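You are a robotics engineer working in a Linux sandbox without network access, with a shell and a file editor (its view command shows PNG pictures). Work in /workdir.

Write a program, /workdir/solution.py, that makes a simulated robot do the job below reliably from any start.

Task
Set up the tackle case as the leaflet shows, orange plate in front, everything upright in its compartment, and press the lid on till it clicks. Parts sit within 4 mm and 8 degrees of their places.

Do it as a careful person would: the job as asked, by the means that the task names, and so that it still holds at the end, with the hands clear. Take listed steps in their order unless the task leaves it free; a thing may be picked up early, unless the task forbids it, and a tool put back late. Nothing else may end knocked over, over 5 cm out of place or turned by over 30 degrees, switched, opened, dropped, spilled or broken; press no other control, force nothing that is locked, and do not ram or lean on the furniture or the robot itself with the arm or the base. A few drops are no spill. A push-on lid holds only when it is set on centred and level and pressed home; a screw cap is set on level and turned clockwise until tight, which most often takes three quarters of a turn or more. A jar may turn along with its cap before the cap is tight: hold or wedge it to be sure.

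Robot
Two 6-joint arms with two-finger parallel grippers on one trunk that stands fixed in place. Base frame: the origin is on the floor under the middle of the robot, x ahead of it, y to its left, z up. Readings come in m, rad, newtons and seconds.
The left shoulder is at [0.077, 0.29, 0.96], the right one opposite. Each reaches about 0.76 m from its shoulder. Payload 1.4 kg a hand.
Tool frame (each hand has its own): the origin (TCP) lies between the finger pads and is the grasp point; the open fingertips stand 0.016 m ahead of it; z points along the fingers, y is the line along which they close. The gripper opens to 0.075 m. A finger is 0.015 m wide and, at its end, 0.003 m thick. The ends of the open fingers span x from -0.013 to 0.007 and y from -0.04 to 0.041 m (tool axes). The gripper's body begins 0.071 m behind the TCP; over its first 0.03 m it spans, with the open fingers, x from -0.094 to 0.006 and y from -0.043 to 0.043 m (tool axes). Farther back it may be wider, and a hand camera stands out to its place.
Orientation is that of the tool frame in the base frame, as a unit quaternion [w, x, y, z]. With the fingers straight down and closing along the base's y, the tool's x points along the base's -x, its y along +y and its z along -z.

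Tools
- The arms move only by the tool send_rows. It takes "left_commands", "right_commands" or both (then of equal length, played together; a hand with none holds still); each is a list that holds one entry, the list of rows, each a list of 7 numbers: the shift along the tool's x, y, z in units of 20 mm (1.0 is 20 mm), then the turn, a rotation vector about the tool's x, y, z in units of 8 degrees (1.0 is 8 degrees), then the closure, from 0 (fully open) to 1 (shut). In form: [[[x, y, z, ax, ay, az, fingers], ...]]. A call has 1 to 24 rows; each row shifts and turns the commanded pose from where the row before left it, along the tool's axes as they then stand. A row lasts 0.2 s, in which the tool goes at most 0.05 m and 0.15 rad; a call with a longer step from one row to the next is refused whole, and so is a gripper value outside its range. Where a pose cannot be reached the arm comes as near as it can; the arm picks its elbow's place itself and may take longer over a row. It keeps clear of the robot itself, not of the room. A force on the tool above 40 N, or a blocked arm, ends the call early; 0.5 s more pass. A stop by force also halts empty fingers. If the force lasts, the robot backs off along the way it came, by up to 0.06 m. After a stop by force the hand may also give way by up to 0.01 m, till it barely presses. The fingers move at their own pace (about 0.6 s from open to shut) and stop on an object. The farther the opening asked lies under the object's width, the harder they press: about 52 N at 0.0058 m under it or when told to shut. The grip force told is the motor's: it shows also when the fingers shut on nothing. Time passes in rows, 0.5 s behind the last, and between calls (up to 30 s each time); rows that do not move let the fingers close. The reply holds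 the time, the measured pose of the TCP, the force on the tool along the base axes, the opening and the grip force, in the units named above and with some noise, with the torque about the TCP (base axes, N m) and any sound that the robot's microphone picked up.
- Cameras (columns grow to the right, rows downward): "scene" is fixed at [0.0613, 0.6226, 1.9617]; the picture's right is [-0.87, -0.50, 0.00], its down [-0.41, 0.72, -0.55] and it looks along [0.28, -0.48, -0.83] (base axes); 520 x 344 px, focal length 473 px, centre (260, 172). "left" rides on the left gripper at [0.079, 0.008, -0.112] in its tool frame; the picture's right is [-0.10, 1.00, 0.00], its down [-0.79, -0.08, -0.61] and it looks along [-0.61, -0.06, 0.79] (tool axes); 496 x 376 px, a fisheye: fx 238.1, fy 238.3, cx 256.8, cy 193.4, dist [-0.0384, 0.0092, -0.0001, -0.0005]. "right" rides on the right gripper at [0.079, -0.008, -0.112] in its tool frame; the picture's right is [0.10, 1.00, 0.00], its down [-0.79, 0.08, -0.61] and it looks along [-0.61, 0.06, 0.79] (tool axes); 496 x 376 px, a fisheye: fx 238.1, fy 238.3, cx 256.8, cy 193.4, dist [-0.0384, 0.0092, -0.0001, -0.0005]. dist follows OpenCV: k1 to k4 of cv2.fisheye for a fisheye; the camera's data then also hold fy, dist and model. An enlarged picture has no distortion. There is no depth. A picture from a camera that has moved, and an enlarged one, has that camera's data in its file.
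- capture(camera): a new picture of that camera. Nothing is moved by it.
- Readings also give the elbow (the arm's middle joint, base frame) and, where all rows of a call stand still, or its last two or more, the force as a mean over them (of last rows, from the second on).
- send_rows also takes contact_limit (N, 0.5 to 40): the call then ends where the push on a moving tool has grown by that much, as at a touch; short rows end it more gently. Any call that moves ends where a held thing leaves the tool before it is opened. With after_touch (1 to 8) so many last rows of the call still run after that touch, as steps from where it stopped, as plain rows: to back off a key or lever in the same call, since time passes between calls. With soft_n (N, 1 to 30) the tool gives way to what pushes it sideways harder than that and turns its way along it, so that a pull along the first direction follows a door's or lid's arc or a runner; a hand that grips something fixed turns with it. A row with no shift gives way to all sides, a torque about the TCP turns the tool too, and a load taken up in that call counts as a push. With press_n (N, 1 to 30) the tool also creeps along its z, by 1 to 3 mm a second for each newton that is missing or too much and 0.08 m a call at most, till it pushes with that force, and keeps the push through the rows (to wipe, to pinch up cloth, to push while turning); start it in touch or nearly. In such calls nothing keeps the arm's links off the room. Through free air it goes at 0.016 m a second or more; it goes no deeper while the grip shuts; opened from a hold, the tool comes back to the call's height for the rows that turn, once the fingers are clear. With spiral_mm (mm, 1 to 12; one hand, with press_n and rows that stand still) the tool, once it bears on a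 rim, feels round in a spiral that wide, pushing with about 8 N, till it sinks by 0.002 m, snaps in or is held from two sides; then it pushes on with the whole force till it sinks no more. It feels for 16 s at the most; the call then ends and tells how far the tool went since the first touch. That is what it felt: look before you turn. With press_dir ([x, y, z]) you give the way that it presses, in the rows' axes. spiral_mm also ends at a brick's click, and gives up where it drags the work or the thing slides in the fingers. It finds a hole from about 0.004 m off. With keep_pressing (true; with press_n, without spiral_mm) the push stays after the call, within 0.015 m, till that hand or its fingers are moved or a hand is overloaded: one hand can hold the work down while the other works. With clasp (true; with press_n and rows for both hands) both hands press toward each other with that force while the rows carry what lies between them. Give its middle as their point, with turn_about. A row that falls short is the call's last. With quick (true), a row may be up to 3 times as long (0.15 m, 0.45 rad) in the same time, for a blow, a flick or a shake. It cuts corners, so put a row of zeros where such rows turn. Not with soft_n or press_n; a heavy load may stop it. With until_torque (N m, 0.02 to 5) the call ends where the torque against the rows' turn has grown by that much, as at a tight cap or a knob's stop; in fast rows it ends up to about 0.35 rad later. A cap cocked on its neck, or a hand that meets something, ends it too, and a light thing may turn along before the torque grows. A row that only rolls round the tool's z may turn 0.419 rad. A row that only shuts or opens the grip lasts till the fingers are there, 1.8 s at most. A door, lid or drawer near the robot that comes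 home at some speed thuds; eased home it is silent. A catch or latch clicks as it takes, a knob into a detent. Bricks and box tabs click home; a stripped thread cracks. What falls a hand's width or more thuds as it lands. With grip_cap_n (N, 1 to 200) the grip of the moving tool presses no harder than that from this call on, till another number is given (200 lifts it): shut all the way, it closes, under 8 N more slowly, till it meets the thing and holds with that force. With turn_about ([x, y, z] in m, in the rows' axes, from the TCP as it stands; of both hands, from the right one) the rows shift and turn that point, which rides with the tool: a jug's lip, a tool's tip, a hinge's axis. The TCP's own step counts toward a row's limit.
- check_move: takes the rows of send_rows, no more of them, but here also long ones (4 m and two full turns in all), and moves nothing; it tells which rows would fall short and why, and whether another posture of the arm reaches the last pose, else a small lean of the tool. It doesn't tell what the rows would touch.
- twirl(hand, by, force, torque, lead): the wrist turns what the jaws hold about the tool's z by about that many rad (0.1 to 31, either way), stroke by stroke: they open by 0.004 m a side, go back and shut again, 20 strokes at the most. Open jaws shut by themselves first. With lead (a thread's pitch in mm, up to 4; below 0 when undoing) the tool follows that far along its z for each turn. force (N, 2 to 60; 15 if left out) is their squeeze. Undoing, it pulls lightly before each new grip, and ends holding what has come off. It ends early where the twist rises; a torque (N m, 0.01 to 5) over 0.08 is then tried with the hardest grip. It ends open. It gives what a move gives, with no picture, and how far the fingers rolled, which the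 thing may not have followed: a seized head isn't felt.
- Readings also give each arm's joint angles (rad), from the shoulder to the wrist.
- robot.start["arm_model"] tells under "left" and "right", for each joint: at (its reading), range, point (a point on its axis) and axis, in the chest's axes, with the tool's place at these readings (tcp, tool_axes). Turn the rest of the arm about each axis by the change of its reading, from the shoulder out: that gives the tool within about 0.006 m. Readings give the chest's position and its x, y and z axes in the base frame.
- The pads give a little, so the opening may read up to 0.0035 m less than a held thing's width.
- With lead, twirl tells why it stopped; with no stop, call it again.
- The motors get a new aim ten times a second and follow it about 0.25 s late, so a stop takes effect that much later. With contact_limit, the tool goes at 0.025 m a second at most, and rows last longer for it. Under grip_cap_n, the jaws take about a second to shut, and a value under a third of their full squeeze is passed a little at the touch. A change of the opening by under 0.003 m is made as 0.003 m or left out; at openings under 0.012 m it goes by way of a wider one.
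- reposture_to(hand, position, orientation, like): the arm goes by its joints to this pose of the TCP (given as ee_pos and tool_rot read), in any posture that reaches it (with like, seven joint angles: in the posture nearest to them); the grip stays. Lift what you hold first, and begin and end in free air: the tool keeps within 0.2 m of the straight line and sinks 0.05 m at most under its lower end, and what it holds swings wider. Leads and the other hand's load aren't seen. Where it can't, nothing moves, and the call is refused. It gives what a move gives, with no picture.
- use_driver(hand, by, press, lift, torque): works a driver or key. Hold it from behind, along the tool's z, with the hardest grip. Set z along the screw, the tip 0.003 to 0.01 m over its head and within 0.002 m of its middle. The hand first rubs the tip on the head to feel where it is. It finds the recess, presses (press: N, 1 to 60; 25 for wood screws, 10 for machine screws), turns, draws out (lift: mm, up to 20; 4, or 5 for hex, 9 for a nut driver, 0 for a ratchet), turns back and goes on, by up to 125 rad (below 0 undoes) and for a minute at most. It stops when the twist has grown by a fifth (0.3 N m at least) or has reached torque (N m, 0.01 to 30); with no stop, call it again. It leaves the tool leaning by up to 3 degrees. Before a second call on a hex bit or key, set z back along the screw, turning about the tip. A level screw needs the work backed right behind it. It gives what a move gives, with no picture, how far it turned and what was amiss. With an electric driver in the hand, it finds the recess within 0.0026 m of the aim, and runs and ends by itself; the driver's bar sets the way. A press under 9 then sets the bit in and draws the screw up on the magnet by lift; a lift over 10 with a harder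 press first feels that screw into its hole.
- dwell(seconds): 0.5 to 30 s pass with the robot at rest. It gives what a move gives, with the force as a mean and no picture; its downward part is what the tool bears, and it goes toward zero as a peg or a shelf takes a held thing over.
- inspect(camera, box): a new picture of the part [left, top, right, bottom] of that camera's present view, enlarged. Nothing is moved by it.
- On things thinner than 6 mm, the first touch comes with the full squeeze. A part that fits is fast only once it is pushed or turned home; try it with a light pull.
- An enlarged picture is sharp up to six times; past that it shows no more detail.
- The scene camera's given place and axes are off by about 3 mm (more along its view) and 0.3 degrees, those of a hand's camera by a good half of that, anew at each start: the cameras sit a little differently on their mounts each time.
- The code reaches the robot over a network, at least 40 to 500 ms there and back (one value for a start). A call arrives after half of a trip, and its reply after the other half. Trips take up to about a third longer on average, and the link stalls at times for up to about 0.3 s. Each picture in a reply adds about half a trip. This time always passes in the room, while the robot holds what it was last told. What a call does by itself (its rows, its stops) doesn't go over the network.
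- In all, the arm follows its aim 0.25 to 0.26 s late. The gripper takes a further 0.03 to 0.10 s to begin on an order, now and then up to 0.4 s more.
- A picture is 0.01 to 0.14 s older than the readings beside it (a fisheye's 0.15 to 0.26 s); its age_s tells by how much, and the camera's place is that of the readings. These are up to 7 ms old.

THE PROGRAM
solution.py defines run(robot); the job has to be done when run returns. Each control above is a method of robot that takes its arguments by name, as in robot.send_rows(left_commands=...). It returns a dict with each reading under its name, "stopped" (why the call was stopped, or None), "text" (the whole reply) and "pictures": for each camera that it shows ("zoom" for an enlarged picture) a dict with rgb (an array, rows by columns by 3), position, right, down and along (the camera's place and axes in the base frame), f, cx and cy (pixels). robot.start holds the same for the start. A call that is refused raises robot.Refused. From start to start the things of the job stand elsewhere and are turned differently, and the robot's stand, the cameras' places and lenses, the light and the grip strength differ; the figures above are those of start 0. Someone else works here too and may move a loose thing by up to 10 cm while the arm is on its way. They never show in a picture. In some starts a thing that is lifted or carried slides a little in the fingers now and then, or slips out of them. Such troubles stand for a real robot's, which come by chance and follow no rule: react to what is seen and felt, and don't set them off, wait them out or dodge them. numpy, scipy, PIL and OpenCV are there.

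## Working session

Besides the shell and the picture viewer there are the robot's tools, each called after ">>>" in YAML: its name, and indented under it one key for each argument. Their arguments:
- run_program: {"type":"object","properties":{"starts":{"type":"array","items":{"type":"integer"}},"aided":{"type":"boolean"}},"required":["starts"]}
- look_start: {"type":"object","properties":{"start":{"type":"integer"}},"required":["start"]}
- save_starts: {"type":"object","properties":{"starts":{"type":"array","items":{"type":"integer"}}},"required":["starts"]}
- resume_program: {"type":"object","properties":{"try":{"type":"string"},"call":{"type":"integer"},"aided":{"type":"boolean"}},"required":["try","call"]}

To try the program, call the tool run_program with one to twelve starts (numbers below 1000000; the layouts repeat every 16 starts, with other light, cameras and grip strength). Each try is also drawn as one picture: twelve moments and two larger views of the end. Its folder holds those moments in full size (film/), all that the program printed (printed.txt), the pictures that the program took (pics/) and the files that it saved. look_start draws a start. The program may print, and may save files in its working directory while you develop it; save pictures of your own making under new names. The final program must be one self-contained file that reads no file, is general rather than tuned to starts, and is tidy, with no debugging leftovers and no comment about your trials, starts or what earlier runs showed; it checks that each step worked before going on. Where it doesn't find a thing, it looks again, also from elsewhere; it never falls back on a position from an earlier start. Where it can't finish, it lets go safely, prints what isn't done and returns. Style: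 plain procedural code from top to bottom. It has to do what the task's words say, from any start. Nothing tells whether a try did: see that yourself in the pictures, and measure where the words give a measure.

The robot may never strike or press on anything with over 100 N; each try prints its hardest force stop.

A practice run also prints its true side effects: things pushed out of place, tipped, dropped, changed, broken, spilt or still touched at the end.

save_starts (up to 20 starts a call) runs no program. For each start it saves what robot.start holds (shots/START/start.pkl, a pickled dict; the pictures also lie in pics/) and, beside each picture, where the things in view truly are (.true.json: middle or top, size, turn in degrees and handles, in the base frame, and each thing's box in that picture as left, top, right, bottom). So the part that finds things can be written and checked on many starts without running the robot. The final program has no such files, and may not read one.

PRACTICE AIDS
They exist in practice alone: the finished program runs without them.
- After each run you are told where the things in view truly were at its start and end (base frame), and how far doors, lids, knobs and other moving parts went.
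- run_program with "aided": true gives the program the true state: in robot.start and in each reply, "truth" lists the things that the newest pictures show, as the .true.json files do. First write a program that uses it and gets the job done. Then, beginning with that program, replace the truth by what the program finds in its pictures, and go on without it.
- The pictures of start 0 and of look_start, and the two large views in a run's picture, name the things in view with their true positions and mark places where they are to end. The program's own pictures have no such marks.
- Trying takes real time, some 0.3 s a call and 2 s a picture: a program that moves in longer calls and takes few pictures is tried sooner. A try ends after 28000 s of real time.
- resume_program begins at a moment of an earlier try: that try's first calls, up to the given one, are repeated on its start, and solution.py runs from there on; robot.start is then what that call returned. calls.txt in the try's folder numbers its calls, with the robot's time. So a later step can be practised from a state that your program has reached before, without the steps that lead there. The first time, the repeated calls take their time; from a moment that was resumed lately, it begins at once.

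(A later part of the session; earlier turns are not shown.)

```bash
cd /workdir; cat src/d_plan.py
```

```text
# ---------------------------------------------------------------- room for the hand

TRAVEL_HEIGHT, RELEASE_GAP, WALL_OPENING = 0.062, 0.002, 0.02
RACK_CELL = (0.035, 0.019)
UNDERSIDE = np.array([[0.007, 0, -0.01], [0.007, 0, -0.04], [0.007, 0, -0.07], [0.05, 0, -0.108], [0.095, 0, -0.115]])


def prism(T, half, top, rounding=0.0):
    """An upright obstacle whose footprint is a box with rounded corners."""
    return [*T[:2, 3], heading(T), *half, rounding, top]


def prisms_of(sort, T):
    body = prism(T, sort.half, T[2, 3] + sort.height, sort.half[1] if not sort.symmetry else 0)
    return [body, prism(T, LID_HALF, T[2, 3] + LID_TOP)] if sort is LID else [body]


def case_prisms(case, places):
    """The walls and ribs of the case at that pose, and what is in those places."""
    rows = ROW * np.arange(-1.5, 2)
    boxes = [(x, 0, WALL / 2, CASE_HALF[1]) for x in rows]
    boxes += [(0, side * (CASE_HALF[1] - WALL / 2), CASE_HALF[0], WALL / 2) for side in (-1, 1)]
    boxes += [(x, y, 0.0055, 0.004) for x, y in grid(rows, SLOT_PITCH * np.arange(-1, 2))]
    walls = [prism(case @ flat(x, y), half, RIM) for x, y, *half in boxes]
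    return walls + [row for each in places for row in prisms_of(each.sort, case @ each.pose)]


def table_prisms(w, skip=None):
    """The rack and the loose things."""
    rack = [prism(T, RACK_CELL, RACK_TOP) for T in w.rack]
    return rack + [row for thing in w.things if thing is not skip for row in prisms_of(thing.sort, thing.pose)]


def obstacles(w, skip=None):
    return case_prisms(case_pose(w), [each for each in w.places if each.filled]) + table_prisms(w, skip)


def clearance(points, prisms):
    """Least distance of each set of points from the obstacles; below zero inside one."""
    least = np.full(points.shape[:-1], 0.06)
    low = points[..., 2] < RIM + 0.02
    near, found = points[low], least[low]
    for x, y, yaw, half_x, half_y, rounding, top in prisms:
        beyond = np.abs((near[:, :2] - [x, y]) @ about(2, yaw)[:2, :2]) - [half_x - rounding, half_y - rounding]
        beside = norm(np.maximum(beyond, 0), axis=1) + np.minimum(np.maximum(*beyond.T), 0) - rounding
        found = np.minimum(found, np.maximum(beside, near[:, 2] - top))
    least[low] = found
    return least.min(-1)


def touching(w, sort, T):
    """The other small parts that a thing at pose T would touch, or nearly."""
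    parts = [thing for thing in w.things if thing.pose is not T and thing.sort not in (DIVIDERS, LID)]
    return [thing for thing in parts if clearance(apply(T, footprint(sort.extent)), prisms_of(thing.sort, thing.pose)) < 0.005]


def finger_points(width):
    """Points along the edges of the fingers and over their outer faces."""
    parts = hand_parts(width)
    edges = [np.linspace(part[:4], part[4:], 21) for part in parts[:2]]
    edges += [np.linspace(part[[0, 1, 2, 3]], part[[8, 9, 4, 5]], 13) for part in parts[2:4]]
    faces = [np.linspace(edge[::2, 1], edge[::2, 3], 10)[1:-1] for edge in edges]
    return np.vstack([each.reshape(-1, 3) for each in edges + faces])


def body_points():
    """Points over the front of the hand's body and round its camera."""
    camera = hand_parts(0)[5].reshape(-1, 2, 3)[[3, 1, 0, 2]]
    ring = np.vstack([np.linspace(a, b, int(norm(b[0] - a[0]) / 0.008) + 2) for a, b in zip(camera, camera[1:])])
    return np.vstack([np.linspace(ring[:, 0], ring[:, 1], 6).reshape(-1, 3),
                      grid(np.linspace(-0.094, 0.007, 12), np.linspace(-0.045, 0.045, 11), [-0.068])])


def hovering(T, load=np.zeros((1, 3))):
    """Tool poses above T at which the hand and the points of its load pass over everything."""
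    lowest = apply(T, np.vstack([*hand_parts(0.05), load]))[..., 2].min(-1)
    return pose(np.maximum(TRAVEL_HEIGHT - lowest, 0)[..., None] * [0, 0, 1]) @ T


def strain(w, arm, T):
    """How hard tool poses are for an arm: 0 at ease, infinite out of reach."""
    q = joints_for(w, arm, T)
    room = np.minimum(q - JOINT_LOW, JOINT_HIGH - q)
    cost = (np.maximum(1 - room / [0.2, 0.2, 0.5, 0.15, 0.25, 0.2], 0) ** 2) @ [3, 3, 6, 3, 3, 3]
    off_trunk = norm(apply(T, UNDERSIDE[-1:])[..., 0, :2], axis=-1) > 0.205
    return np.where((room.min(-1) > 0.02) & off_trunk, cost + 0.3 * q[..., 4] ** 2, np.inf)


def crowding(T, width, prisms):
    """How tight it is for the hand at tool poses T with that opening: 0 with room, infinite where it hits."""
    fingers, body = apply(T, finger_points(width)), apply(T, body_points())
    lowest = np.minimum(fingers[..., 2].min(-1), body[..., 2].min(-1))
    room = np.min([clearance(fingers, prisms), clearance(body, prisms) - 0.005, 4 * lowest - 0.004], 0)
    return np.where(room > 0.0005, 4 * np.maximum(1 - room / 0.007, 0) ** 2, np.inf)


def awkwardness(w, arm, T, width, prisms):
    """The cost of coming straight down to tool poses T."""
    cost = np.maximum(strain(w, arm, T), strain(w, arm, hovering(T)))
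    cost[cost < np.inf] += crowding(T[cost < np.inf], width, prisms)
    return cost


# ---------------------------------------------------------------- grasps

PAD = pose([0, 0, -0.008])


def grips(sort):
    """Poses of the tool in a thing's frame, and what each costs."""
    leans = np.r_[-42:61:4] if sort.rightings else np.r_[-20:41:10, 15, 25, 35, 45:61:3]
    shifts = {"divider": [0], "lid": [0, -0.015, -0.028]}.get(sort.name, [0] if sort.rightings else [0, -0.006, -0.011])
    rises = [0, 0.004] if sort.height > 0.02 else [0]
    yaw, lean, shift, rise = grid([0, 180] if sort.symmetry or sort.rightings else [0], leans, shifts, rises).T
    keep = (lean > 44) | ((shift == 0) & (rise == 0))
    yaw, lean, shift, rise = yaw[keep], lean[keep], shift[keep], rise[keep]
    forth = 0.004 * sort.name.endswith("lure")
    poses = (flat(forth, 0, yaw * DEG) @ flat(shift, 0, 0, sort.grip_height + rise)
             @ pose([0, 0, 0], attitude(0, lean * DEG)) @ PAD)
    return poses, ((lean - 15) / 25) ** 2 - 300 * shift + 200 * rise


def slants(sort):
    """Turns of the tool about a thing that stands, which shutting the fingers undoes, and what each costs."""
    if not sort.symmetry:
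        return flat(0, 0, np.arange(0, 360, 15) * DEG), np.zeros(24)
    twists, tips = {"divider": ([0], [0]), "lid": ([0, -8, 8], np.r_[-32:33:8])}.get(
        sort.name, ([0, -12, 12], [0]) if sort.rightings else (np.r_[-45:46:15], [0, -10, 10]))
    twist, tip = grid(twists, tips).T
    pivot = pose([0, 0, sort.grip_height - 0.008])
    lift = pose(np.abs(tip)[:, None] * [0, 0, 0.00015])
    return (lift @ flat(0, 0, twist * DEG) @ pivot @ pose([0, 0, 0], about(0, tip * DEG)) @ inv(pivot),
            (twist / 15) ** 2 + np.abs(tip) / 6)


def opening_for(sort, gap_each_side, twist=0.0):
    across = (2 * sort.half[1] + 0.022 * abs(np.sin(twist))) / abs(np.cos(twist)) if sort.symmetry else 2 * sort.half[1]
    return min(across + 2 * gap_each_side, FULL_OPENING)


def taking_costs(w, arm, thing, prisms):
    """Tool poses, openings and costs for taking a thing, by slant and grip. Beside a part in the case
    only the fingertips need room: the tapered fingers then ease it away from the wall."""
    sort, (turns, turn_cost), (holds, hold_cost) = thing.sort, slants(thing.sort), grips(thing.sort)
    poses = thing.pose @ turns[:, None] @ holds
    spare, short = 0.008, 0
    if in_case(w, thing.pose) and sort is not LID:
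        spare, short = (0.002 if sort.half[1] > 0.015 else 0.003), 0.009
    widths = np.array([opening_for(sort, spare, heading(turn)) for turn in turns])
    costs = np.zeros(poses.shape[:2])
    for width in set(widths):
        some = raised(poses[widths == width], short)
        between = apply(some, grid([-0.005, 0.006], np.linspace(-width, width, 25) / 2, [0.016]))
        costs[widths == width] = np.where(clearance(between, prisms) > 0, awkwardness(w, arm, some, width, prisms), np.inf)
    return poses, widths, costs + turn_cost[:, None] + hold_cost


def lays(sort):
    """Turns with which a thing may be set down, and what each costs. A lure may be tipped: it rocks upright."""
    yaws = [0] if sort.rightings else np.arange(0, 2 * np.pi, sort.symmetry or 15 * DEG)
    yaw, tip = grid(yaws, [0, -7, 7] if sort.name.endswith("lure") else [0]).T
    return flat(0, 0, yaw, 0.00012 * np.abs(tip)) @ pose([0, 0, 0], about(0, tip * DEG)), np.abs(tip)[:, None] / 3


def laying_poses(sort, T):
    """Tool poses for laying a thing at T, by turn and grip."""
    return T @ lays(sort)[0][:, None] @ grips(sort)[0]


def packing_costs(sort):
    """What each grip costs for laying a part in the case, where leaning fingers lack room and spoil the view."""
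    lean = np.arccos(-grips(sort)[0][:, 2, 2]) / DEG
    if sort is DIVIDERS:
        return 0 * lean
    return np.where(lean > 36, np.inf, np.maximum(0.6 * (lean - 25) if sort is LID else 0.1 * (lean - 20), 0))


def laying_costs(w, arm, sort, goal, prisms, some):
    """The costs of laying a thing at a goal, by turn and grip; only some grips are weighed."""
    poses = laying_poses(sort, goal)
    costs = lays(sort)[1] + np.where(some, packing_costs(sort) if in_case(w, goal) else 0 * grips(sort)[1], np.inf)
    some = costs[0] < np.inf
    if some.any():
        costs[:, some] += awkwardness(w, arm, poses[:, some], opening_for(sort, RELEASE_GAP), prisms)
    return costs


def free_arms(w):
    return [arm for arm in w.arms if not arm.held]


def fetching_costs(w, arm, sort):
    """What each grip costs for getting hold of a sort of thing. Small parts can be set down on the way and
    taken anew, the lid only by the same hand, dividers not at all."""
    things, anew = [thing for thing in w.things if thing.sort is sort], grips(sort)[1] + 2
    if not things:
        return anew
    direct = max((taking_costs(w, arm, thing, [])[2].min(0) for thing in things), key=np.min)
    same_side = things[0].pose[1, 3] * arm.side > 0
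    return direct if sort is DIVIDERS or (sort is LID and not same_side) else np.minimum(direct, anew + 5 * (not same_side))


def transfers(w, thing, goals):
    """For each goal that a thing can be brought to in one grip, the easiest way to do so."""
    prisms, holds = obstacles(w, thing), grips(thing.sort)[0]
    takings = [(arm, *taking_costs(w, arm, thing, prisms)) for arm in free_arms(w)]
    for goal in goals:
        poses, plans = laying_poses(thing.sort, goal), []
        for arm, takes, widths, taking in takings:
            taking = taking + w.restless * w.random.random(taking.shape)
            laying = laying_costs(w, arm, thing.sort, goal, prisms, taking.min(0) < np.inf)
            grip = np.argmin(taking.min(0) + laying.min(0))
            slant, turn = taking[:, grip].argmin(), laying[:, grip].argmin()
            plans.append(SimpleNamespace(
                thing=thing, sort=thing.sort, goal=goal, arm=arm, cost=taking[slant, grip] + laying[turn, grip],
                approach=inv(thing.pose) @ takes[slant, grip], width=widths[slant], hold=holds[grip],
                turn=inv(goal) @ poses[turn, grip] @ inv(holds[grip])))
        if min(plan.cost for plan in plans) < np.inf:
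            yield min(plans, key=lambda plan: plan.cost)


def free_spots(w, thing, zone):
    """Poses on the table at which a thing would stand clear of the others and of a zone, and what each costs."""
    half, yaws = thing.sort.extent, np.arange(0, 2 * np.pi if thing.sort.rightings else thing.sort.symmetry or 0.01, 45 * DEG)
    spots = flat(*grid(np.arange(0.3, 0.68, 0.03), w.middle + np.arange(-0.6, 0.61, 0.03), yaws).T)
    points = apply(spots, footprint(half))
    room = clearance(points, table_prisms(w, thing) + swept([case_pose(w)]) + zone)
    costs = 3 * norm(spots[:, :2, 3] - thing.pose[:2, 3], axis=1) + 6 * np.abs(spots[:, 0, 3] - 0.4) - 20 * room
    free = (room > (0.012 if thing.sort is LID else 0.025)) & (points[..., 0].min(1) > w.edge + 0.025)
    free &= points[..., 0].max(1) < w.back - 0.05 * (thing.sort is not LID)
    return spots[free], costs[free]


def reaching_costs(w, sort, spots, turn):
    """What it costs to lay a thing on spots of the table, turned so: by arm, spot and grip."""
    poses = laying_poses(sort, (spots @ turn)[:, None, None])
    reach = np.array([strain(w, arm, raised(poses, 0.06)) for arm in w.arms])
    some = reach.min(0) < np.inf
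    reach[:, some] += np.where(clearance(apply(poses[some], UNDERSIDE), swept([case_pose(w)])) > 0.003, 0, np.inf)
    reach += crowding(laying_poses(sort, turn), opening_for(sort, RELEASE_GAP), []) + lays(sort)[1]
    return reach.min(2) + grips(sort)[1]


def detour(w, thing, zone, onward, turn=np.eye(4)):
    """The best way to lay a thing, turned so, on a free spot outside a zone, from which it could go on to the
    onward pose; or None."""
    sort, prisms, (spots, costs) = thing.sort, obstacles(w, thing), free_spots(w, thing, zone)
    if not len(spots):
        return None
    reach, spots = reaching_costs(w, sort, spots, turn), spots @ turn
    taking = np.array([taking_costs(w, arm, thing, prisms)[2].min(0) for arm in w.arms])
    if onward is not None:
        laying = np.array([laying_costs(w, arm, sort, onward, prisms, True).min(0) for arm in w.arms])
        remaining = (reach + laying[:, None]).min((0, 2))
        relaying = 6 + (reach + remaining[:, None]).min(1)
        remaining = np.minimum(remaining, (reach + relaying[:, None]).min((0, 2)))
        costs += np.minimum(remaining, 40 + 50 * norm(spots[:, :2, 3] - onward[:2, 3], axis=1))
    for T in [thing.pose] + [T for each, T in w.tried if each is sort and onward is not None]:
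        costs += 10 * (np.abs(gap(spots, T)) < np.repeat([0.04, 0.3], 3)).all(1)
    ranks = costs + (reach + taking[:, None]).min((0, 2))
    order = [k for k in np.argsort(ranks)[:40] if ranks[k] < np.inf]
    plans = list(islice(transfers(w, thing, spots[order]), 8))
    return min(plans, key=lambda plan: plan.cost + costs[np.all(spots == plan.goal, (1, 2))][0], default=None)


def best_pull(w, arm, lid):
    """Tool poses before and after the longest free pull on the lid's handle, towards the arm; or None.
    The shut fingers reach over the handle and hook its far edge."""
    out = lid.pose[:2, 3] - arm.base[:2]
    radial, prisms = flat(*lid.pose[:2, 3], np.arctan2(out[1], out[0])), obstacles(w, lid)
    along, overhang, lean = grid([-0.028, 0, 0.028], [0.018, 0.012, 0.008], np.arange(30, 63, 2) * DEG).T
    across = 1 / np.abs((inv(lid.pose) @ radial)[:2, 0] / LID.half).max()
    tips = apply(lid.pose, np.outer(along, [1, 0, 0])) + np.outer(across + overhang, radial[:3, 0])
    tips[:, 2] = LID.height - 0.002 - np.minimum(overhang / np.tan(lean), 0.012)
    hooks = pose(tips, attitude(heading(radial), lean)) @ pose([-0.007, 0, -0.016])
    for length in np.arange(0.06, 0.01, -0.01):
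        pull = pose(-length * radial[:3, 0])
        costs = awkwardness(w, arm, hooks, 0, prisms) + crowding(pull @ hooks, 0, prisms)
        costs += 8 * lean + 20 * np.abs(along) - 250 * overhang
        if costs.min() < np.inf and clearance(apply(pull @ lid.pose, footprint(LID_HALF)), prisms) > 0.008:
            return np.array([hooks[costs.argmin()], pull @ hooks[costs.argmin()]])
    return None


# ---------------------------------------------------------------- where the case should stand

def stand_costs(w, stands):
    """For poses of the case, what it costs to fill its places and to reach past it for the things.
    The hardest steps count most."""
    total = np.zeros(len(stands))
    for index, each in enumerate(w.places):
        if each.filled:
            continue
        poses = laying_poses(each.sort, each.pose)
        inside = crowding(poses, opening_for(each.sort, RELEASE_GAP), case_prisms(np.eye(4), w.places[:index]))
        inside += packing_costs(each.sort) + lays(each.sort)[1]
        alive, options = total < np.inf, []
        for arm in w.arms:
            cost = inside - inside.min() + fetching_costs(w, arm, each.sort)
            some = cost < min(cost.min() + 7, 12)
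            options.append(strain(w, arm, stands[alive, None] @ raised(hovering(poses[some]), 0.01)) + cost[some])
        total[alive] += np.hstack(options).min(1, initial=np.inf) ** 3
    for thing in w.things:
        poses, _, cost = min((taking_costs(w, arm, thing, []) for arm in w.arms), key=lambda each: each[2].min())
        extra = np.full(len(stands), 25.0)
        for k in np.argsort(cost, None)[:12 * (cost.min() < np.inf)]:
            points = apply(poses.reshape(-1, 4, 4)[k], body_points())
            hits = (np.abs(apply(inv(stands), points[points[:, 2] < RIM + 0.008]))[..., :2] < CASE_HALF + 0.02).all(2)
            extra = np.minimum(extra, np.where(hits.any(1), np.inf, cost.flat[k] - cost.min()))
        total += extra ** 3
    return total ** (1 / 3)


def case_route(w, goal):
    """Poses of the case on its way past rack and lid: straight if it can, else sideways first; or None.
    A wide turn is made on arrival, a slight one as it goes."""
    start, share = case_pose(w), np.linspace(0, 1, 11)
    turn = wrap(heading(goal) - heading(start))
    fixed = [prism(T, RACK_CELL, 1) for T in w.rack] + [prism(thing.pose, LID_HALF, 1) for thing in loose(w, LID)]
    for haste in (1, 2, 5):
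        points = start[:2, 3] + np.c_[share, np.minimum(haste * share, 1)] * (goal - start)[:2, 3]
        route = flat(*points.T, heading(start) + share * turn * (abs(turn) < 45 * DEG))
        if abs(turn) >= 45 * DEG:
            route = np.concatenate([route, route[-1] @ flat(0, 0, np.linspace(0, turn, 19)[1:])])
        outline = apply(route, footprint(CASE_HALF))
        room = clearance(outline, fixed)
        if room.min() >= min(room[0], 0.008) and outline[..., 0].max() < max(w.back, outline[0, :, 0].max() + 0.002):
            return route
    return None


def swept(route):
    return [prism(T, CASE_HALF + 0.003, RIM) for T in route]


def blocking(w, route):
    """The small parts that the case would come close to on a route."""
    parts = [thing for thing in w.things if thing.sort not in (DIVIDERS, LID) and not in_case(w, thing.pose)]
    spots = [apply(thing.pose, footprint(thing.sort.half)) for thing in parts]
    return [thing for thing, points in zip(parts, spots)
            if clearance(points, swept(route)) < min(0.012, clearance(points, swept(route[:1])) - 0.002)]


def best_stand(w):
    """Where the case should stand, plate in front, for all its places to be within easy reach; or None."""
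    case, nearest = case_pose(w), w.edge + CASE_HALF[0] + 0.005
    xs = np.arange(max(nearest - 0.015, 0.43), 0.54, 0.015)
    stands = flat(*grid(xs, np.arange(-0.16, 0.17, 0.015), np.array([-8, 0, 8]) * DEG).T)
    stands = np.concatenate([case[None], stands]) if abs(wrap(heading(case))) < 12 * DEG else stands
    costs = stand_costs(w, stands) + 35 * wrap(heading(stands)) ** 2 + 100 * np.maximum(nearest - stands[:, 0, 3], 0)
    costs += 3 * norm(stands[:, :2, 3] - case[:2, 3], axis=1) + 1.5 * np.any(stands != case, axis=(1, 2))
    best, least = None, np.inf
    for k in np.argsort(costs):
        if costs[k] >= least:
            break
        route = case_route(w, stands[k])
        if route is not None:
            cost = costs[k] + 0.4 * len(blocking(w, route)) * np.any(stands[k] != case)
            best, least = (stands[k], cost) if cost < least else (best, least)
    return best


def best_stroke(w, route):
    """The arm and the grip on a wall that slide the case farthest along a route, and the poses that it covers."""
    long_walls = grid(ROW * np.arange(-1.5, 2), SLOT_PITCH * np.arange(-1.5, 2), [-90, 90], np.r_[-10:46:9])
    end_walls = grid(ROW * np.arange(-1, 2), np.array([-1, 1]) * (CASE_HALF[1] - WALL / 2), [0, 180], np.r_[-10:46:9])
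    x, y, yaw, lean = np.vstack([long_walls, end_walls]).T
    holds = flat(x, y, yaw * DEG, RIM - 0.008) @ pose([0, 0, 0], attitude(0, lean * DEG)) @ PAD
    best = SimpleNamespace(cost=np.inf)
    for arm in free_arms(w):
        strains = np.array([strain(w, arm, raised(T @ holds, 0.02)) for T in route])
        strains[0] = awkwardness(w, arm, route[0] @ holds, WALL_OPENING, obstacles(w))
        strains = np.maximum.accumulate(strains) + 20 * np.hypot(x, y) + ((lean - 10) / 25) ** 2
        costs = strains[1:] + np.linspace(15, 0, len(route))[1:, None]
        steps, grip = np.unravel_index(costs.argmin(), costs.shape)
        if costs.min() < best.cost:
            best = SimpleNamespace(cost=costs.min(), arm=arm, hold=holds[grip], route=route[:steps + 2])
    return best
```

```bash
cd /workdir; sed -n 1,420p src/e_work.py
```

```text
# ---------------------------------------------------------------- getting about

PARKING = (0.30, 0.42, 0.24, 10, 12)
CASE_LOOKOUTS = [(0.46, 0.08, 0.25, -25, 17), (0.40, 0.16, 0.26, -40, 20), (0.50, 0.22, 0.26, -10, 22)]
TABLE_LOOKOUTS = [(0.46, 0.08, 0.25, -25, 17), (0.34, 0.10, 0.22, -28, 12), (0.50, 0.34, 0.25, 0, 20), PARKING]
MORE_LOOKOUTS = [(0.58, 0.12, 0.18, -15, 38), (0.60, 0.38, 0.18, 5, 38), (0.46, 0.55, 0.20, 25, 20),
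                 (0.42, 0.28, 0.16, 25, 8), (0.40, 0.00, 0.16, -40, 10), (0.28, 0.24, 0.16, -10, 0)]


def lookout(arm, x, y, z, yaw, lean):
    """A pose of the left tool, mirrored for the right one; angles in degrees."""
    return pose([x, y * arm.side, z], attitude(yaw * arm.side * DEG, lean * DEG))


def other(w, arm):
    return w.arms[arm is w.arms[0]]


def nearer(w, point):
    return w.arms[int(point[1] < 0)]


def above(arm, T):
    """The pose over T at which this hand and what it holds pass over everything."""
    if not arm.held:
        return hovering(T)
    return hovering(T, apply(arm.held.pose, footprint(arm.held.sort.extent)))


def drawn_in(arm, T, reach):
    """Tool pose T, moved towards the arm's base until it is within that reach."""
    out = T[:2, 3] - arm.base[:2]
    return pose([*(out * min(reach / norm(out) - 1, 0)), 0]) @ T


def at_ease(w, arm, T):
    """Tool pose T, moved towards the arm's base until the elbow is well bent."""
    while joints_for(w, arm, T)[2] < 0.7:
        T = drawn_in(arm, T, norm(T[:2, 3] - arm.base[:2]) - 0.01)
    return T


def rise(w, arm):
    """Goes up until the hand passes over everything; at the end of its reach, inwards as well."""
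    goal = above(arm, tool_pose(w, arm))
    for attempt in range(8):
        if tool_pose(w, arm)[2, 3] > goal[2, 3] - 0.011:
            return get_in_step(w, arm)
        if attempt and strain(w, arm, goal) == np.inf:
            goal = drawn_in(arm, goal, norm(goal[:2, 3] - arm.base[:2]) - 0.015)
        glide(w, arm, goal, pace=0.015, free=False)
        arm.aim = arm.aim if arm.in_step else arm.q
    raise Unfinished(f"the {arm.hand} hand is stuck")


def travel(w, arm, T):
    """Goes up, then over to the target. After a stop it goes on more slowly, and bends a stretched elbow first."""
    for pace in (0.03, 0.02, 0.01, 0.005):
        rise(w, arm)
        if glide(w, arm, T, pace=pace):
            return
        glide(w, arm, at_ease(w, arm, tool_pose(w, arm)), pace=0.003, free=False)
    raise Unfinished(f"the {arm.hand} arm is blocked")


def descend(w, arm, T, *heights):
    """Comes down over a tool pose by way of those heights, mending its aim at each."""
    for height in heights:
        far = norm(gap(tool_pose(w, arm), raised(T, height))[:3]) > 0.025
        if not (glide(w, arm, raised(T, height), pace=0.012) if far else inch(w, arm, raised(T, height))):
            break


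def step_back(w, arm):
    """Sends an arm to its post, out of the other one's way."""
    post = lookout(arm, *PARKING) if arm.post is None else arm.post
    if norm(gap(tool_pose(w, arm), post)[:3]) > 0.025:
        travel(w, arm, post)


def visit(w, arm, T):
    step_back(w, other(w, arm))
    travel(w, arm, T)


# ---------------------------------------------------------------- looking


def find_case(w, arm):
    """Looks for the case from where the hand is, then from lookouts. Returns a picture of it."""
    for place in [None] + CASE_LOOKOUTS:
        if place:
            visit(w, arm, lookout(arm, *place))
        view = snap(w, arm)
        if (w.spread[CASE_STATE, CASE_STATE][0, 0] < 0.05 ** 2 and track_case(w, view)) or spot_case(w, view):
            return view
    raise Unfinished("the case was not found")


def calibrate(w, arm):
    """Learns the errors of an arm and its camera by looking at the case from several sides that have to agree."""
    visit(w, arm, lookout(arm, *CASE_LOOKOUTS[0]))
    set_opening(w, arm, FULL_OPENING)
    balance(w, arm)
    before = w.state.copy(), w.spread.copy()
    for attempt in range(4):
        views, found = [find_case(w, arm)], [case_pose(w)[:2, 3]]
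        for back, aside, *stance in ((0.06, 0.05, 0.17, -50, 22), (0.08, 0, 0.16, 15, 25), (0, 0.04, 0.2, -20, 40)):
            x, y = found[-1]
            travel(w, arm, lookout(arm, min(x - back, 0.56 if back == 0 else 0.48), max(y * arm.side + aside, 0), *stance))
            views.append(find_case(w, arm))
            found.append(case_pose(w)[:2, 3])
        note("calibrated", np.ptp(found, axis=0) * 1000)
        if np.ptp(found, axis=0).max() < 0.02:
            return seat_camera(w, arm, views)
        w.state, w.spread = before[0].copy(), before[1].copy()
        loosen_case(w, 0.05 * attempt, 0.3 * attempt)
    raise Unfinished("the views of the case do not agree")


def plate_in_front(w, arm):
    """Whether the side of the case that faces the robot bears the orange plate."""
    x, y, yaw = w.state[CASE_STATE]
    shares = []
    for aside in (0.03, -0.03):
        visit(w, arm, pose([min(x - 0.14, 0.45), y + aside, 0.16], attitude(-0.3 * arm.side, 15 * DEG)))
        view = find_case(w, arm)
        shares.append(share_of(view, "orange", apply(case_pose(w) @ flat(0, 0, wrap(yaw, np.pi) - yaw), PLATE)))
    return np.mean(shares) > 0.35


def look(w, arm):
    """Keeps the case and the loose things up to date from where the hand is. Returns the picture."""
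    view = snap(w, arm)
    track_case(w, view)
    notice(w, view)
    return view


def missing(w):
    """The sorts of which fewer loose ones are known than places wait for."""
    waiting = [each.sort for each in w.places if not each.filled]
    return [sort for sort in waiting if sum(each is sort for each in waiting) > len(loose(w, sort))]


def survey(w, lookouts, enough=lambda: False):
    """Looks over the table with both hands in turn, until it has seen enough. Returns the pictures."""
    views = []
    for arm in sorted(free_arms(w), key=lambda arm: arm.side * tool_pose(w, arm)[1, 3]):
        for place in lookouts:
            if not enough():
                visit(w, arm, lookout(arm, *place))
                views.append(look(w, arm))
    return views


def find(w, sort):
    """The loose things of a sort; searches for them if none is known."""
    for lookouts in (TABLE_LOOKOUTS, TABLE_LOOKOUTS + MORE_LOOKOUTS):
        survey(w, lookouts, lambda: loose(w, sort))
        w.upset |= not loose(w, sort)
    if not loose(w, sort):
        raise Unfinished(f"no {sort.name} was found")
    return loose(w, sort)


def measure(w, arm, parts, T, spread, least=0.45):
    """The pose of a thing near T, from an enlarged picture; None if it is not there."""
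    points = apply(T, np.vstack([shape for _, shape in parts]))
    view = snap(w, arm, points.mean(0), norm(points - points.mean(0), axis=1).max() + 0.012)
    T, agrees, in_view = fit_outline(w, view, parts, T, spread)
    fill = filled(w, view, parts, T)
    note("measure", round(agrees, 2), round(in_view, 2), round(fill, 2))
    return T if agrees > least and in_view > 0.25 and fill > 0.1 and agrees + fill > 0.9 else None


def forget(w, thing):
    w.things = [each for each in w.things if each is not thing]


def still_there(w, arm, thing):
    """Measures a thing from close by; forgets it if it is not there. After several attempts, it may have fallen."""
    T = measure(w, arm, thing.sort.parts, thing.pose, leeway(thing.sort, thing.pose, 0.004))
    if T is None:
        forget(w, thing)
        w.upset |= w.restless > 0.8
        return False
    thing.pose, thing.doubt = T, 0.0
    return True


# ---------------------------------------------------------------- taking and laying

def gripped(arm, sort):
    """Whether the fingers stand as far apart as that sort of thing is wide."""
    slack = 0.01 if sort is LID else 0.004 if sort.rightings and sort.upright is not DIVIDERS else 0.0006
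    return sort.thinnest < arm.width < 2 * sort.half[1] + slack


def check_grip(w, arm):
    """Measures how the held thing sits in the fingers."""
    held = arm.held
    spread = [0.003, 0.003, 0.0015, 0, 0, 0.08 * (held.sort.symmetry > 0)]
    T = measure(w, arm, held.sort.parts, tool_pose(w, arm) @ held.pose, spread, 0.6 if held.sort is LID else 0.45)
    if T is not None:
        note("grip", offset(inv(tool_pose(w, arm) @ held.pose) @ T) * 1000)
        held.pose = inv(tool_pose(w, arm)) @ T


def after_slip(w, arm):
    """Clears the hand that has lost its load, and looks where that fell."""
    point, arm.held, w.upset = tool_pose(w, arm)[:2, 3], None, True
    note("SLIP", tool_pose(w, arm)[:3, 3])
    rise(w, arm)
    set_opening(w, arm, FULL_OPENING)
    for each in w.arms:
        each.post = None
    for height, aside in ((0.2, -0.3), (0.13, 0.2)):
        look(w, overlook(w, point, height, aside))


def let_go(w, arm, width):
    """Opens the fingers, but not so far that they wedge between walls, and draws them off slowly."""
    least = 2 * arm.held.sort.half[1] + 0.001 if arm.held else 0
    off = -tool_pose(w, arm)[:3, 2] if arm.held and arm.held.sort.rightings else np.array([0, 0, 0.7])
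    arm.held = arm.post = None
    set_opening(w, arm, width)
    if arm.width < width - 0.0006:
        note("wedged", width, arm.width)
        set_opening(w, arm, max(arm.width - 0.0025, least))
    T = tool_pose(w, arm)
    for length in (0.01, 0.026):
        inch(w, arm, pose(length * off) @ T, pace=0.004, free=False)
    note("up", width, gap(tool_pose(w, arm), T)[:3] @ T[:3, :3] * 1000)
    rise(w, arm)


def take(w, plan):
    """Picks a thing up, unless a closer look shows it elsewhere than planned. Tells whether it is held."""
    arm, thing, planned = plan.arm, plan.thing, plan.thing.pose
    giver, handed = other(w, arm), planned[2, 3] > 0.1
    if giver.post is not None and norm(gap(giver.post, planned)[:2]) < 0.25 and not handed:
        giver.post = None
    visit(w, arm, hovering(planned @ plan.approach))
    set_opening(w, arm, plan.width)
    look(w, arm)
    top = thing.sort.height - thing.sort.grip_height + 0.012
    for heights in ((top + 0.012, top + 0.006), (top, 0.4 * top, 0)):
        if not still_there(w, arm, thing) or thing.sort is not plan.sort or np.any(np.abs(gap(thing.pose, planned)) > np.repeat([0.007, 0.12], 3)):
            return False
        descend(w, arm, thing.pose @ plan.approach, *heights)
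    sunk = inv(thing.pose @ plan.approach) @ tool_pose(w, arm)
    note("sunk", offset(sunk) * 1000)
    if norm(sunk[:3, 3]) > 0.005:
        return False
    lies_flat = thing.sort.height < 0.005
    if lies_flat:
        inch(w, arm, raised(thing.pose @ plan.approach, -0.005), free=False)
    squeeze(w, arm, 50 if thing.sort in (DIVIDERS, LID) else 10 if lies_flat else 20)
    note("width", arm.width)
    if not gripped(arm, thing.sort):
        let_go(w, arm, plan.width)
        return False
    if handed:
        let_go(w, giver, FULL_OPENING)
    forget(w, thing)
    remaining = offset(inv(thing.pose @ plan.approach) @ tool_pose(w, arm)) * [1, 0, 1, 0, 1, 0]
    arm.held = SimpleNamespace(sort=thing.sort, pose=inv(plan.hold @ nudge(remaining)), home=thing.pose)
    try:
        rise(w, arm)
    except Unfinished:
        glide(w, arm, thing.pose @ plan.hold, pace=0.01, free=False)
        let_go(w, arm, plan.width)
        return False
    if thing.sort is LID:
        arm.post = raised(drawn_in(arm, above(arm, thing.pose @ plan.hold), 0.45), 0.02)
        travel(w, arm, arm.post)
    return True


def lay(w, arm, goal):
    """Sets the held thing down at the pose that goal() gives."""
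    sort = arm.held.sort

    def tool(height):
        return raised(goal() @ inv(arm.held.pose), height)

    if in_case(w, goal()):
        arrive(w, arm, lambda: tool(0))
    else:
        travel(w, arm, above(arm, tool(0)))
    check_grip(w, arm)
    descend(w, arm, tool(0), 0.04, 0.022)
    for _ in range(4):
        descend(w, arm, tool(0), 0.013, 0.008, 0.004)
        inch(w, arm, tool(0.0005), free=False)
        miss = gap(tool_pose(w, arm) @ arm.held.pose, goal())
        note("laid", miss * 1000)
        if norm(miss[:2]) < (0.0013 if in_case(w, goal()) else 0.01) or miss[2] > 0.006:
            break
    widths = [opening_for(sort, spare) for spare in (0.009, 0.007, 0.005, 0.004, 0.003)]
    roomy = [width for width in widths if crowding(tool_pose(w, arm), width, obstacles(w)) < 3]
    let_go(w, arm, max(roomy + [opening_for(sort, RELEASE_GAP)]))
    if not in_case(w, goal()) and not sort.rightings:
        w.things.append(SimpleNamespace(sort=sort, pose=flat(*goal()[:2, 3], heading(goal())), doubt=1.0, merit=0.5))


def put_down(w, arm):
    """Lays what a hand holds on a free spot of the table that it reaches with ease."""
    held = arm.held
    spots, costs = free_spots(w, SimpleNamespace(sort=held.sort, pose=tool_pose(w, arm) @ held.pose), [])
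    goals = np.vstack([held.home[None], (spots[:, None] @ lays(held.sort)[0]).reshape(-1, 4, 4)])
    costs = np.r_[50, np.repeat(costs, len(lays(held.sort)[0]))]
    costs += sum(strain(w, arm, raised(goals @ inv(held.pose), height)) for height in (0, TRAVEL_HEIGHT))
    lay(w, arm, lambda: goals[costs.argmin()])


def relay(w, plan):
    """Carries out a plan for moving a thing on the table, unless the spot has been taken meanwhile."""
    arm, goal = plan.arm, plan.goal @ plan.turn
    if take(w, plan):
        travel(w, arm, above(arm, goal @ inv(arm.held.pose)))
        look(w, arm)
        if touching(w, plan.sort, goal):
            put_down(w, arm)
        else:
            lay(w, arm, lambda: goal)
        w.tried.append((plan.sort, plan.thing.pose))
        look(w, arm)


def set_aside(w, thing, zone, onward=None):
    """Tries once to move a thing to a free spot outside a zone, from which it can go on to the onward pose."""
    plan = detour(w, thing, zone, onward)
    note("aside", thing.sort.name, thing.pose[:2, 3], plan and (plan.arm.hand, plan.goal[:2, 3].round(3), round(plan.cost, 1)))
    if thing.sort is LID and (plan is None or plan.cost > 9) and draw_in(w, thing):
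        return
    if plan is not None:
        return relay(w, plan)
    if onward is not None:
        clear_access(w, thing)
    look_closer(w, thing)


def clear_access(w, thing):
    """Moves what bars an easy grip on a thing: a small part, or else the case."""
    poses, widths, costs = min((taking_costs(w, arm, thing, []) for arm in w.arms), key=lambda each: each[2].min())
    slant, grip = np.unravel_index(np.argmin(costs + w.restless * w.random.random(costs.shape)), costs.shape)
    hand = apply(poses[slant, grip], np.vstack([finger_points(widths[slant]), body_points()]))
    for part in w.things:
        if part is not thing and part.sort not in (DIVIDERS, LID) and clearance(hand, prisms_of(part.sort, part.pose)) < 0.007:
            return set_aside(w, part, [prism(pose(point), (0.01, 0.01), RIM) for point in hand[hand[:, 2] < RIM][::12]])
    if not in_case(w, thing.pose) and clearance(hand, swept([case_pose(w)])) < 0.007:
        side = (inv(case_pose(w)) @ thing.pose)[:2, 3]
        away = case_pose(w) @ flat(*-0.02 * np.sign(side) * (np.abs(side) > CASE_HALF))
        stand_case(w, away if in_case(w, thing.pose, 0.035) else None)


def set_upright(w, thing):
    """Turns a fallen thing a step towards upright, or else lays it where that can be done."""
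    for turn in thing.sort.rightings:
        plan = detour(w, thing, [], None, turn)
        note("right", thing.sort.name, thing.pose[:2, 3], round(heading(thing.pose) / DEG), plan and (plan.arm.hand, plan.goal[:2, 3].round(3), round(plan.cost, 1), round(np.arccos(-plan.hold[2, 2]) / DEG)))
        if plan is not None and plan.cost < 12 + w.restless:
            return relay(w, plan)
    spots, costs = free_spots(w, thing, [])
    costs += reaching_costs(w, thing.sort, spots, turn).min((0, 2))
    set_aside(w, thing, [], spots[costs.argmin()] @ turn)


def look_closer(w, thing):
    """Finds out anew what a thing is and how it lies, from an enlarged picture."""
    arm = overlook(w, thing.pose[:2, 3], 0.11, w.random.uniform(-0.3, 0.3))
    forget(w, thing)
    notice(w, snap(w, arm, thing.pose[:3, 3], thing.sort.half[0] + 0.03))
    look(w, arm)
    for each in w.things:
        each.doubt *= not overlap(each, thing)
    note("closer", [(each.sort.name, round(each.merit, 2)) for each in loose(w, thing.sort.upright)])


# ---------------------------------------------------------------- the case

def slide_case(w, stroke):
    """Grips a wall of the case and slides it along the stroke's route."""
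    arm, start = stroke.arm, stroke.route[0]
    visit(w, arm, hovering(start @ stroke.hold))
    set_opening(w, arm, WALL_OPENING)
    notice(w, find_case(w, arm))
    if norm(gap(case_pose(w), start)[:2]) > 0.012 or blocking(w, stroke.route):
        return
    travel(w, arm, hovering(case_pose(w) @ stroke.hold))
    descend(w, arm, case_pose(w) @ stroke.hold, 0.022, 0)
    if 0.001 < squeeze(w, arm, 50) < 0.006:
        hold = inv(case_pose(w)) @ tool_pose(w, arm)
        glide(w, arm, *(stroke.route[1:] @ hold), pace=0.015, free=False)
        moved = tool_pose(w, arm) @ inv(hold)
        w.state[CASE_STATE] = *moved[:2, 3], heading(moved)
    loosen_case(w, 0.005, 0.05)
    let_go(w, arm, WALL_OPENING)
    notice(w, find_case(w, arm))


def stand_case(w, goal=None):
    """Slides the case, clearing its way first, until its places are within reach and its plate is in front."""
    for _ in range(40):
        if goal is None or case_route(w, goal) is None:
            goal = best_stand(w)
            note("stand", w.state[CASE_STATE], goal is not None and np.r_[goal[:2, 3], heading(goal)])
        if goal is None:
            break
        if np.all(np.abs(gap(case_pose(w), goal)) < np.repeat([0.008, 3 * DEG], 3)):
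            w.stand = case_pose(w)
            return
        route = case_route(w, goal)
        things = blocking(w, route)
        if things:
            unknown = len(missing(w))
            careful(set_aside, w, things[w.random.integers(len(things))], swept(route))
            survey(w, TABLE_LOOKOUTS + MORE_LOOKOUTS, lambda: len(missing(w)) <= unknown)
```

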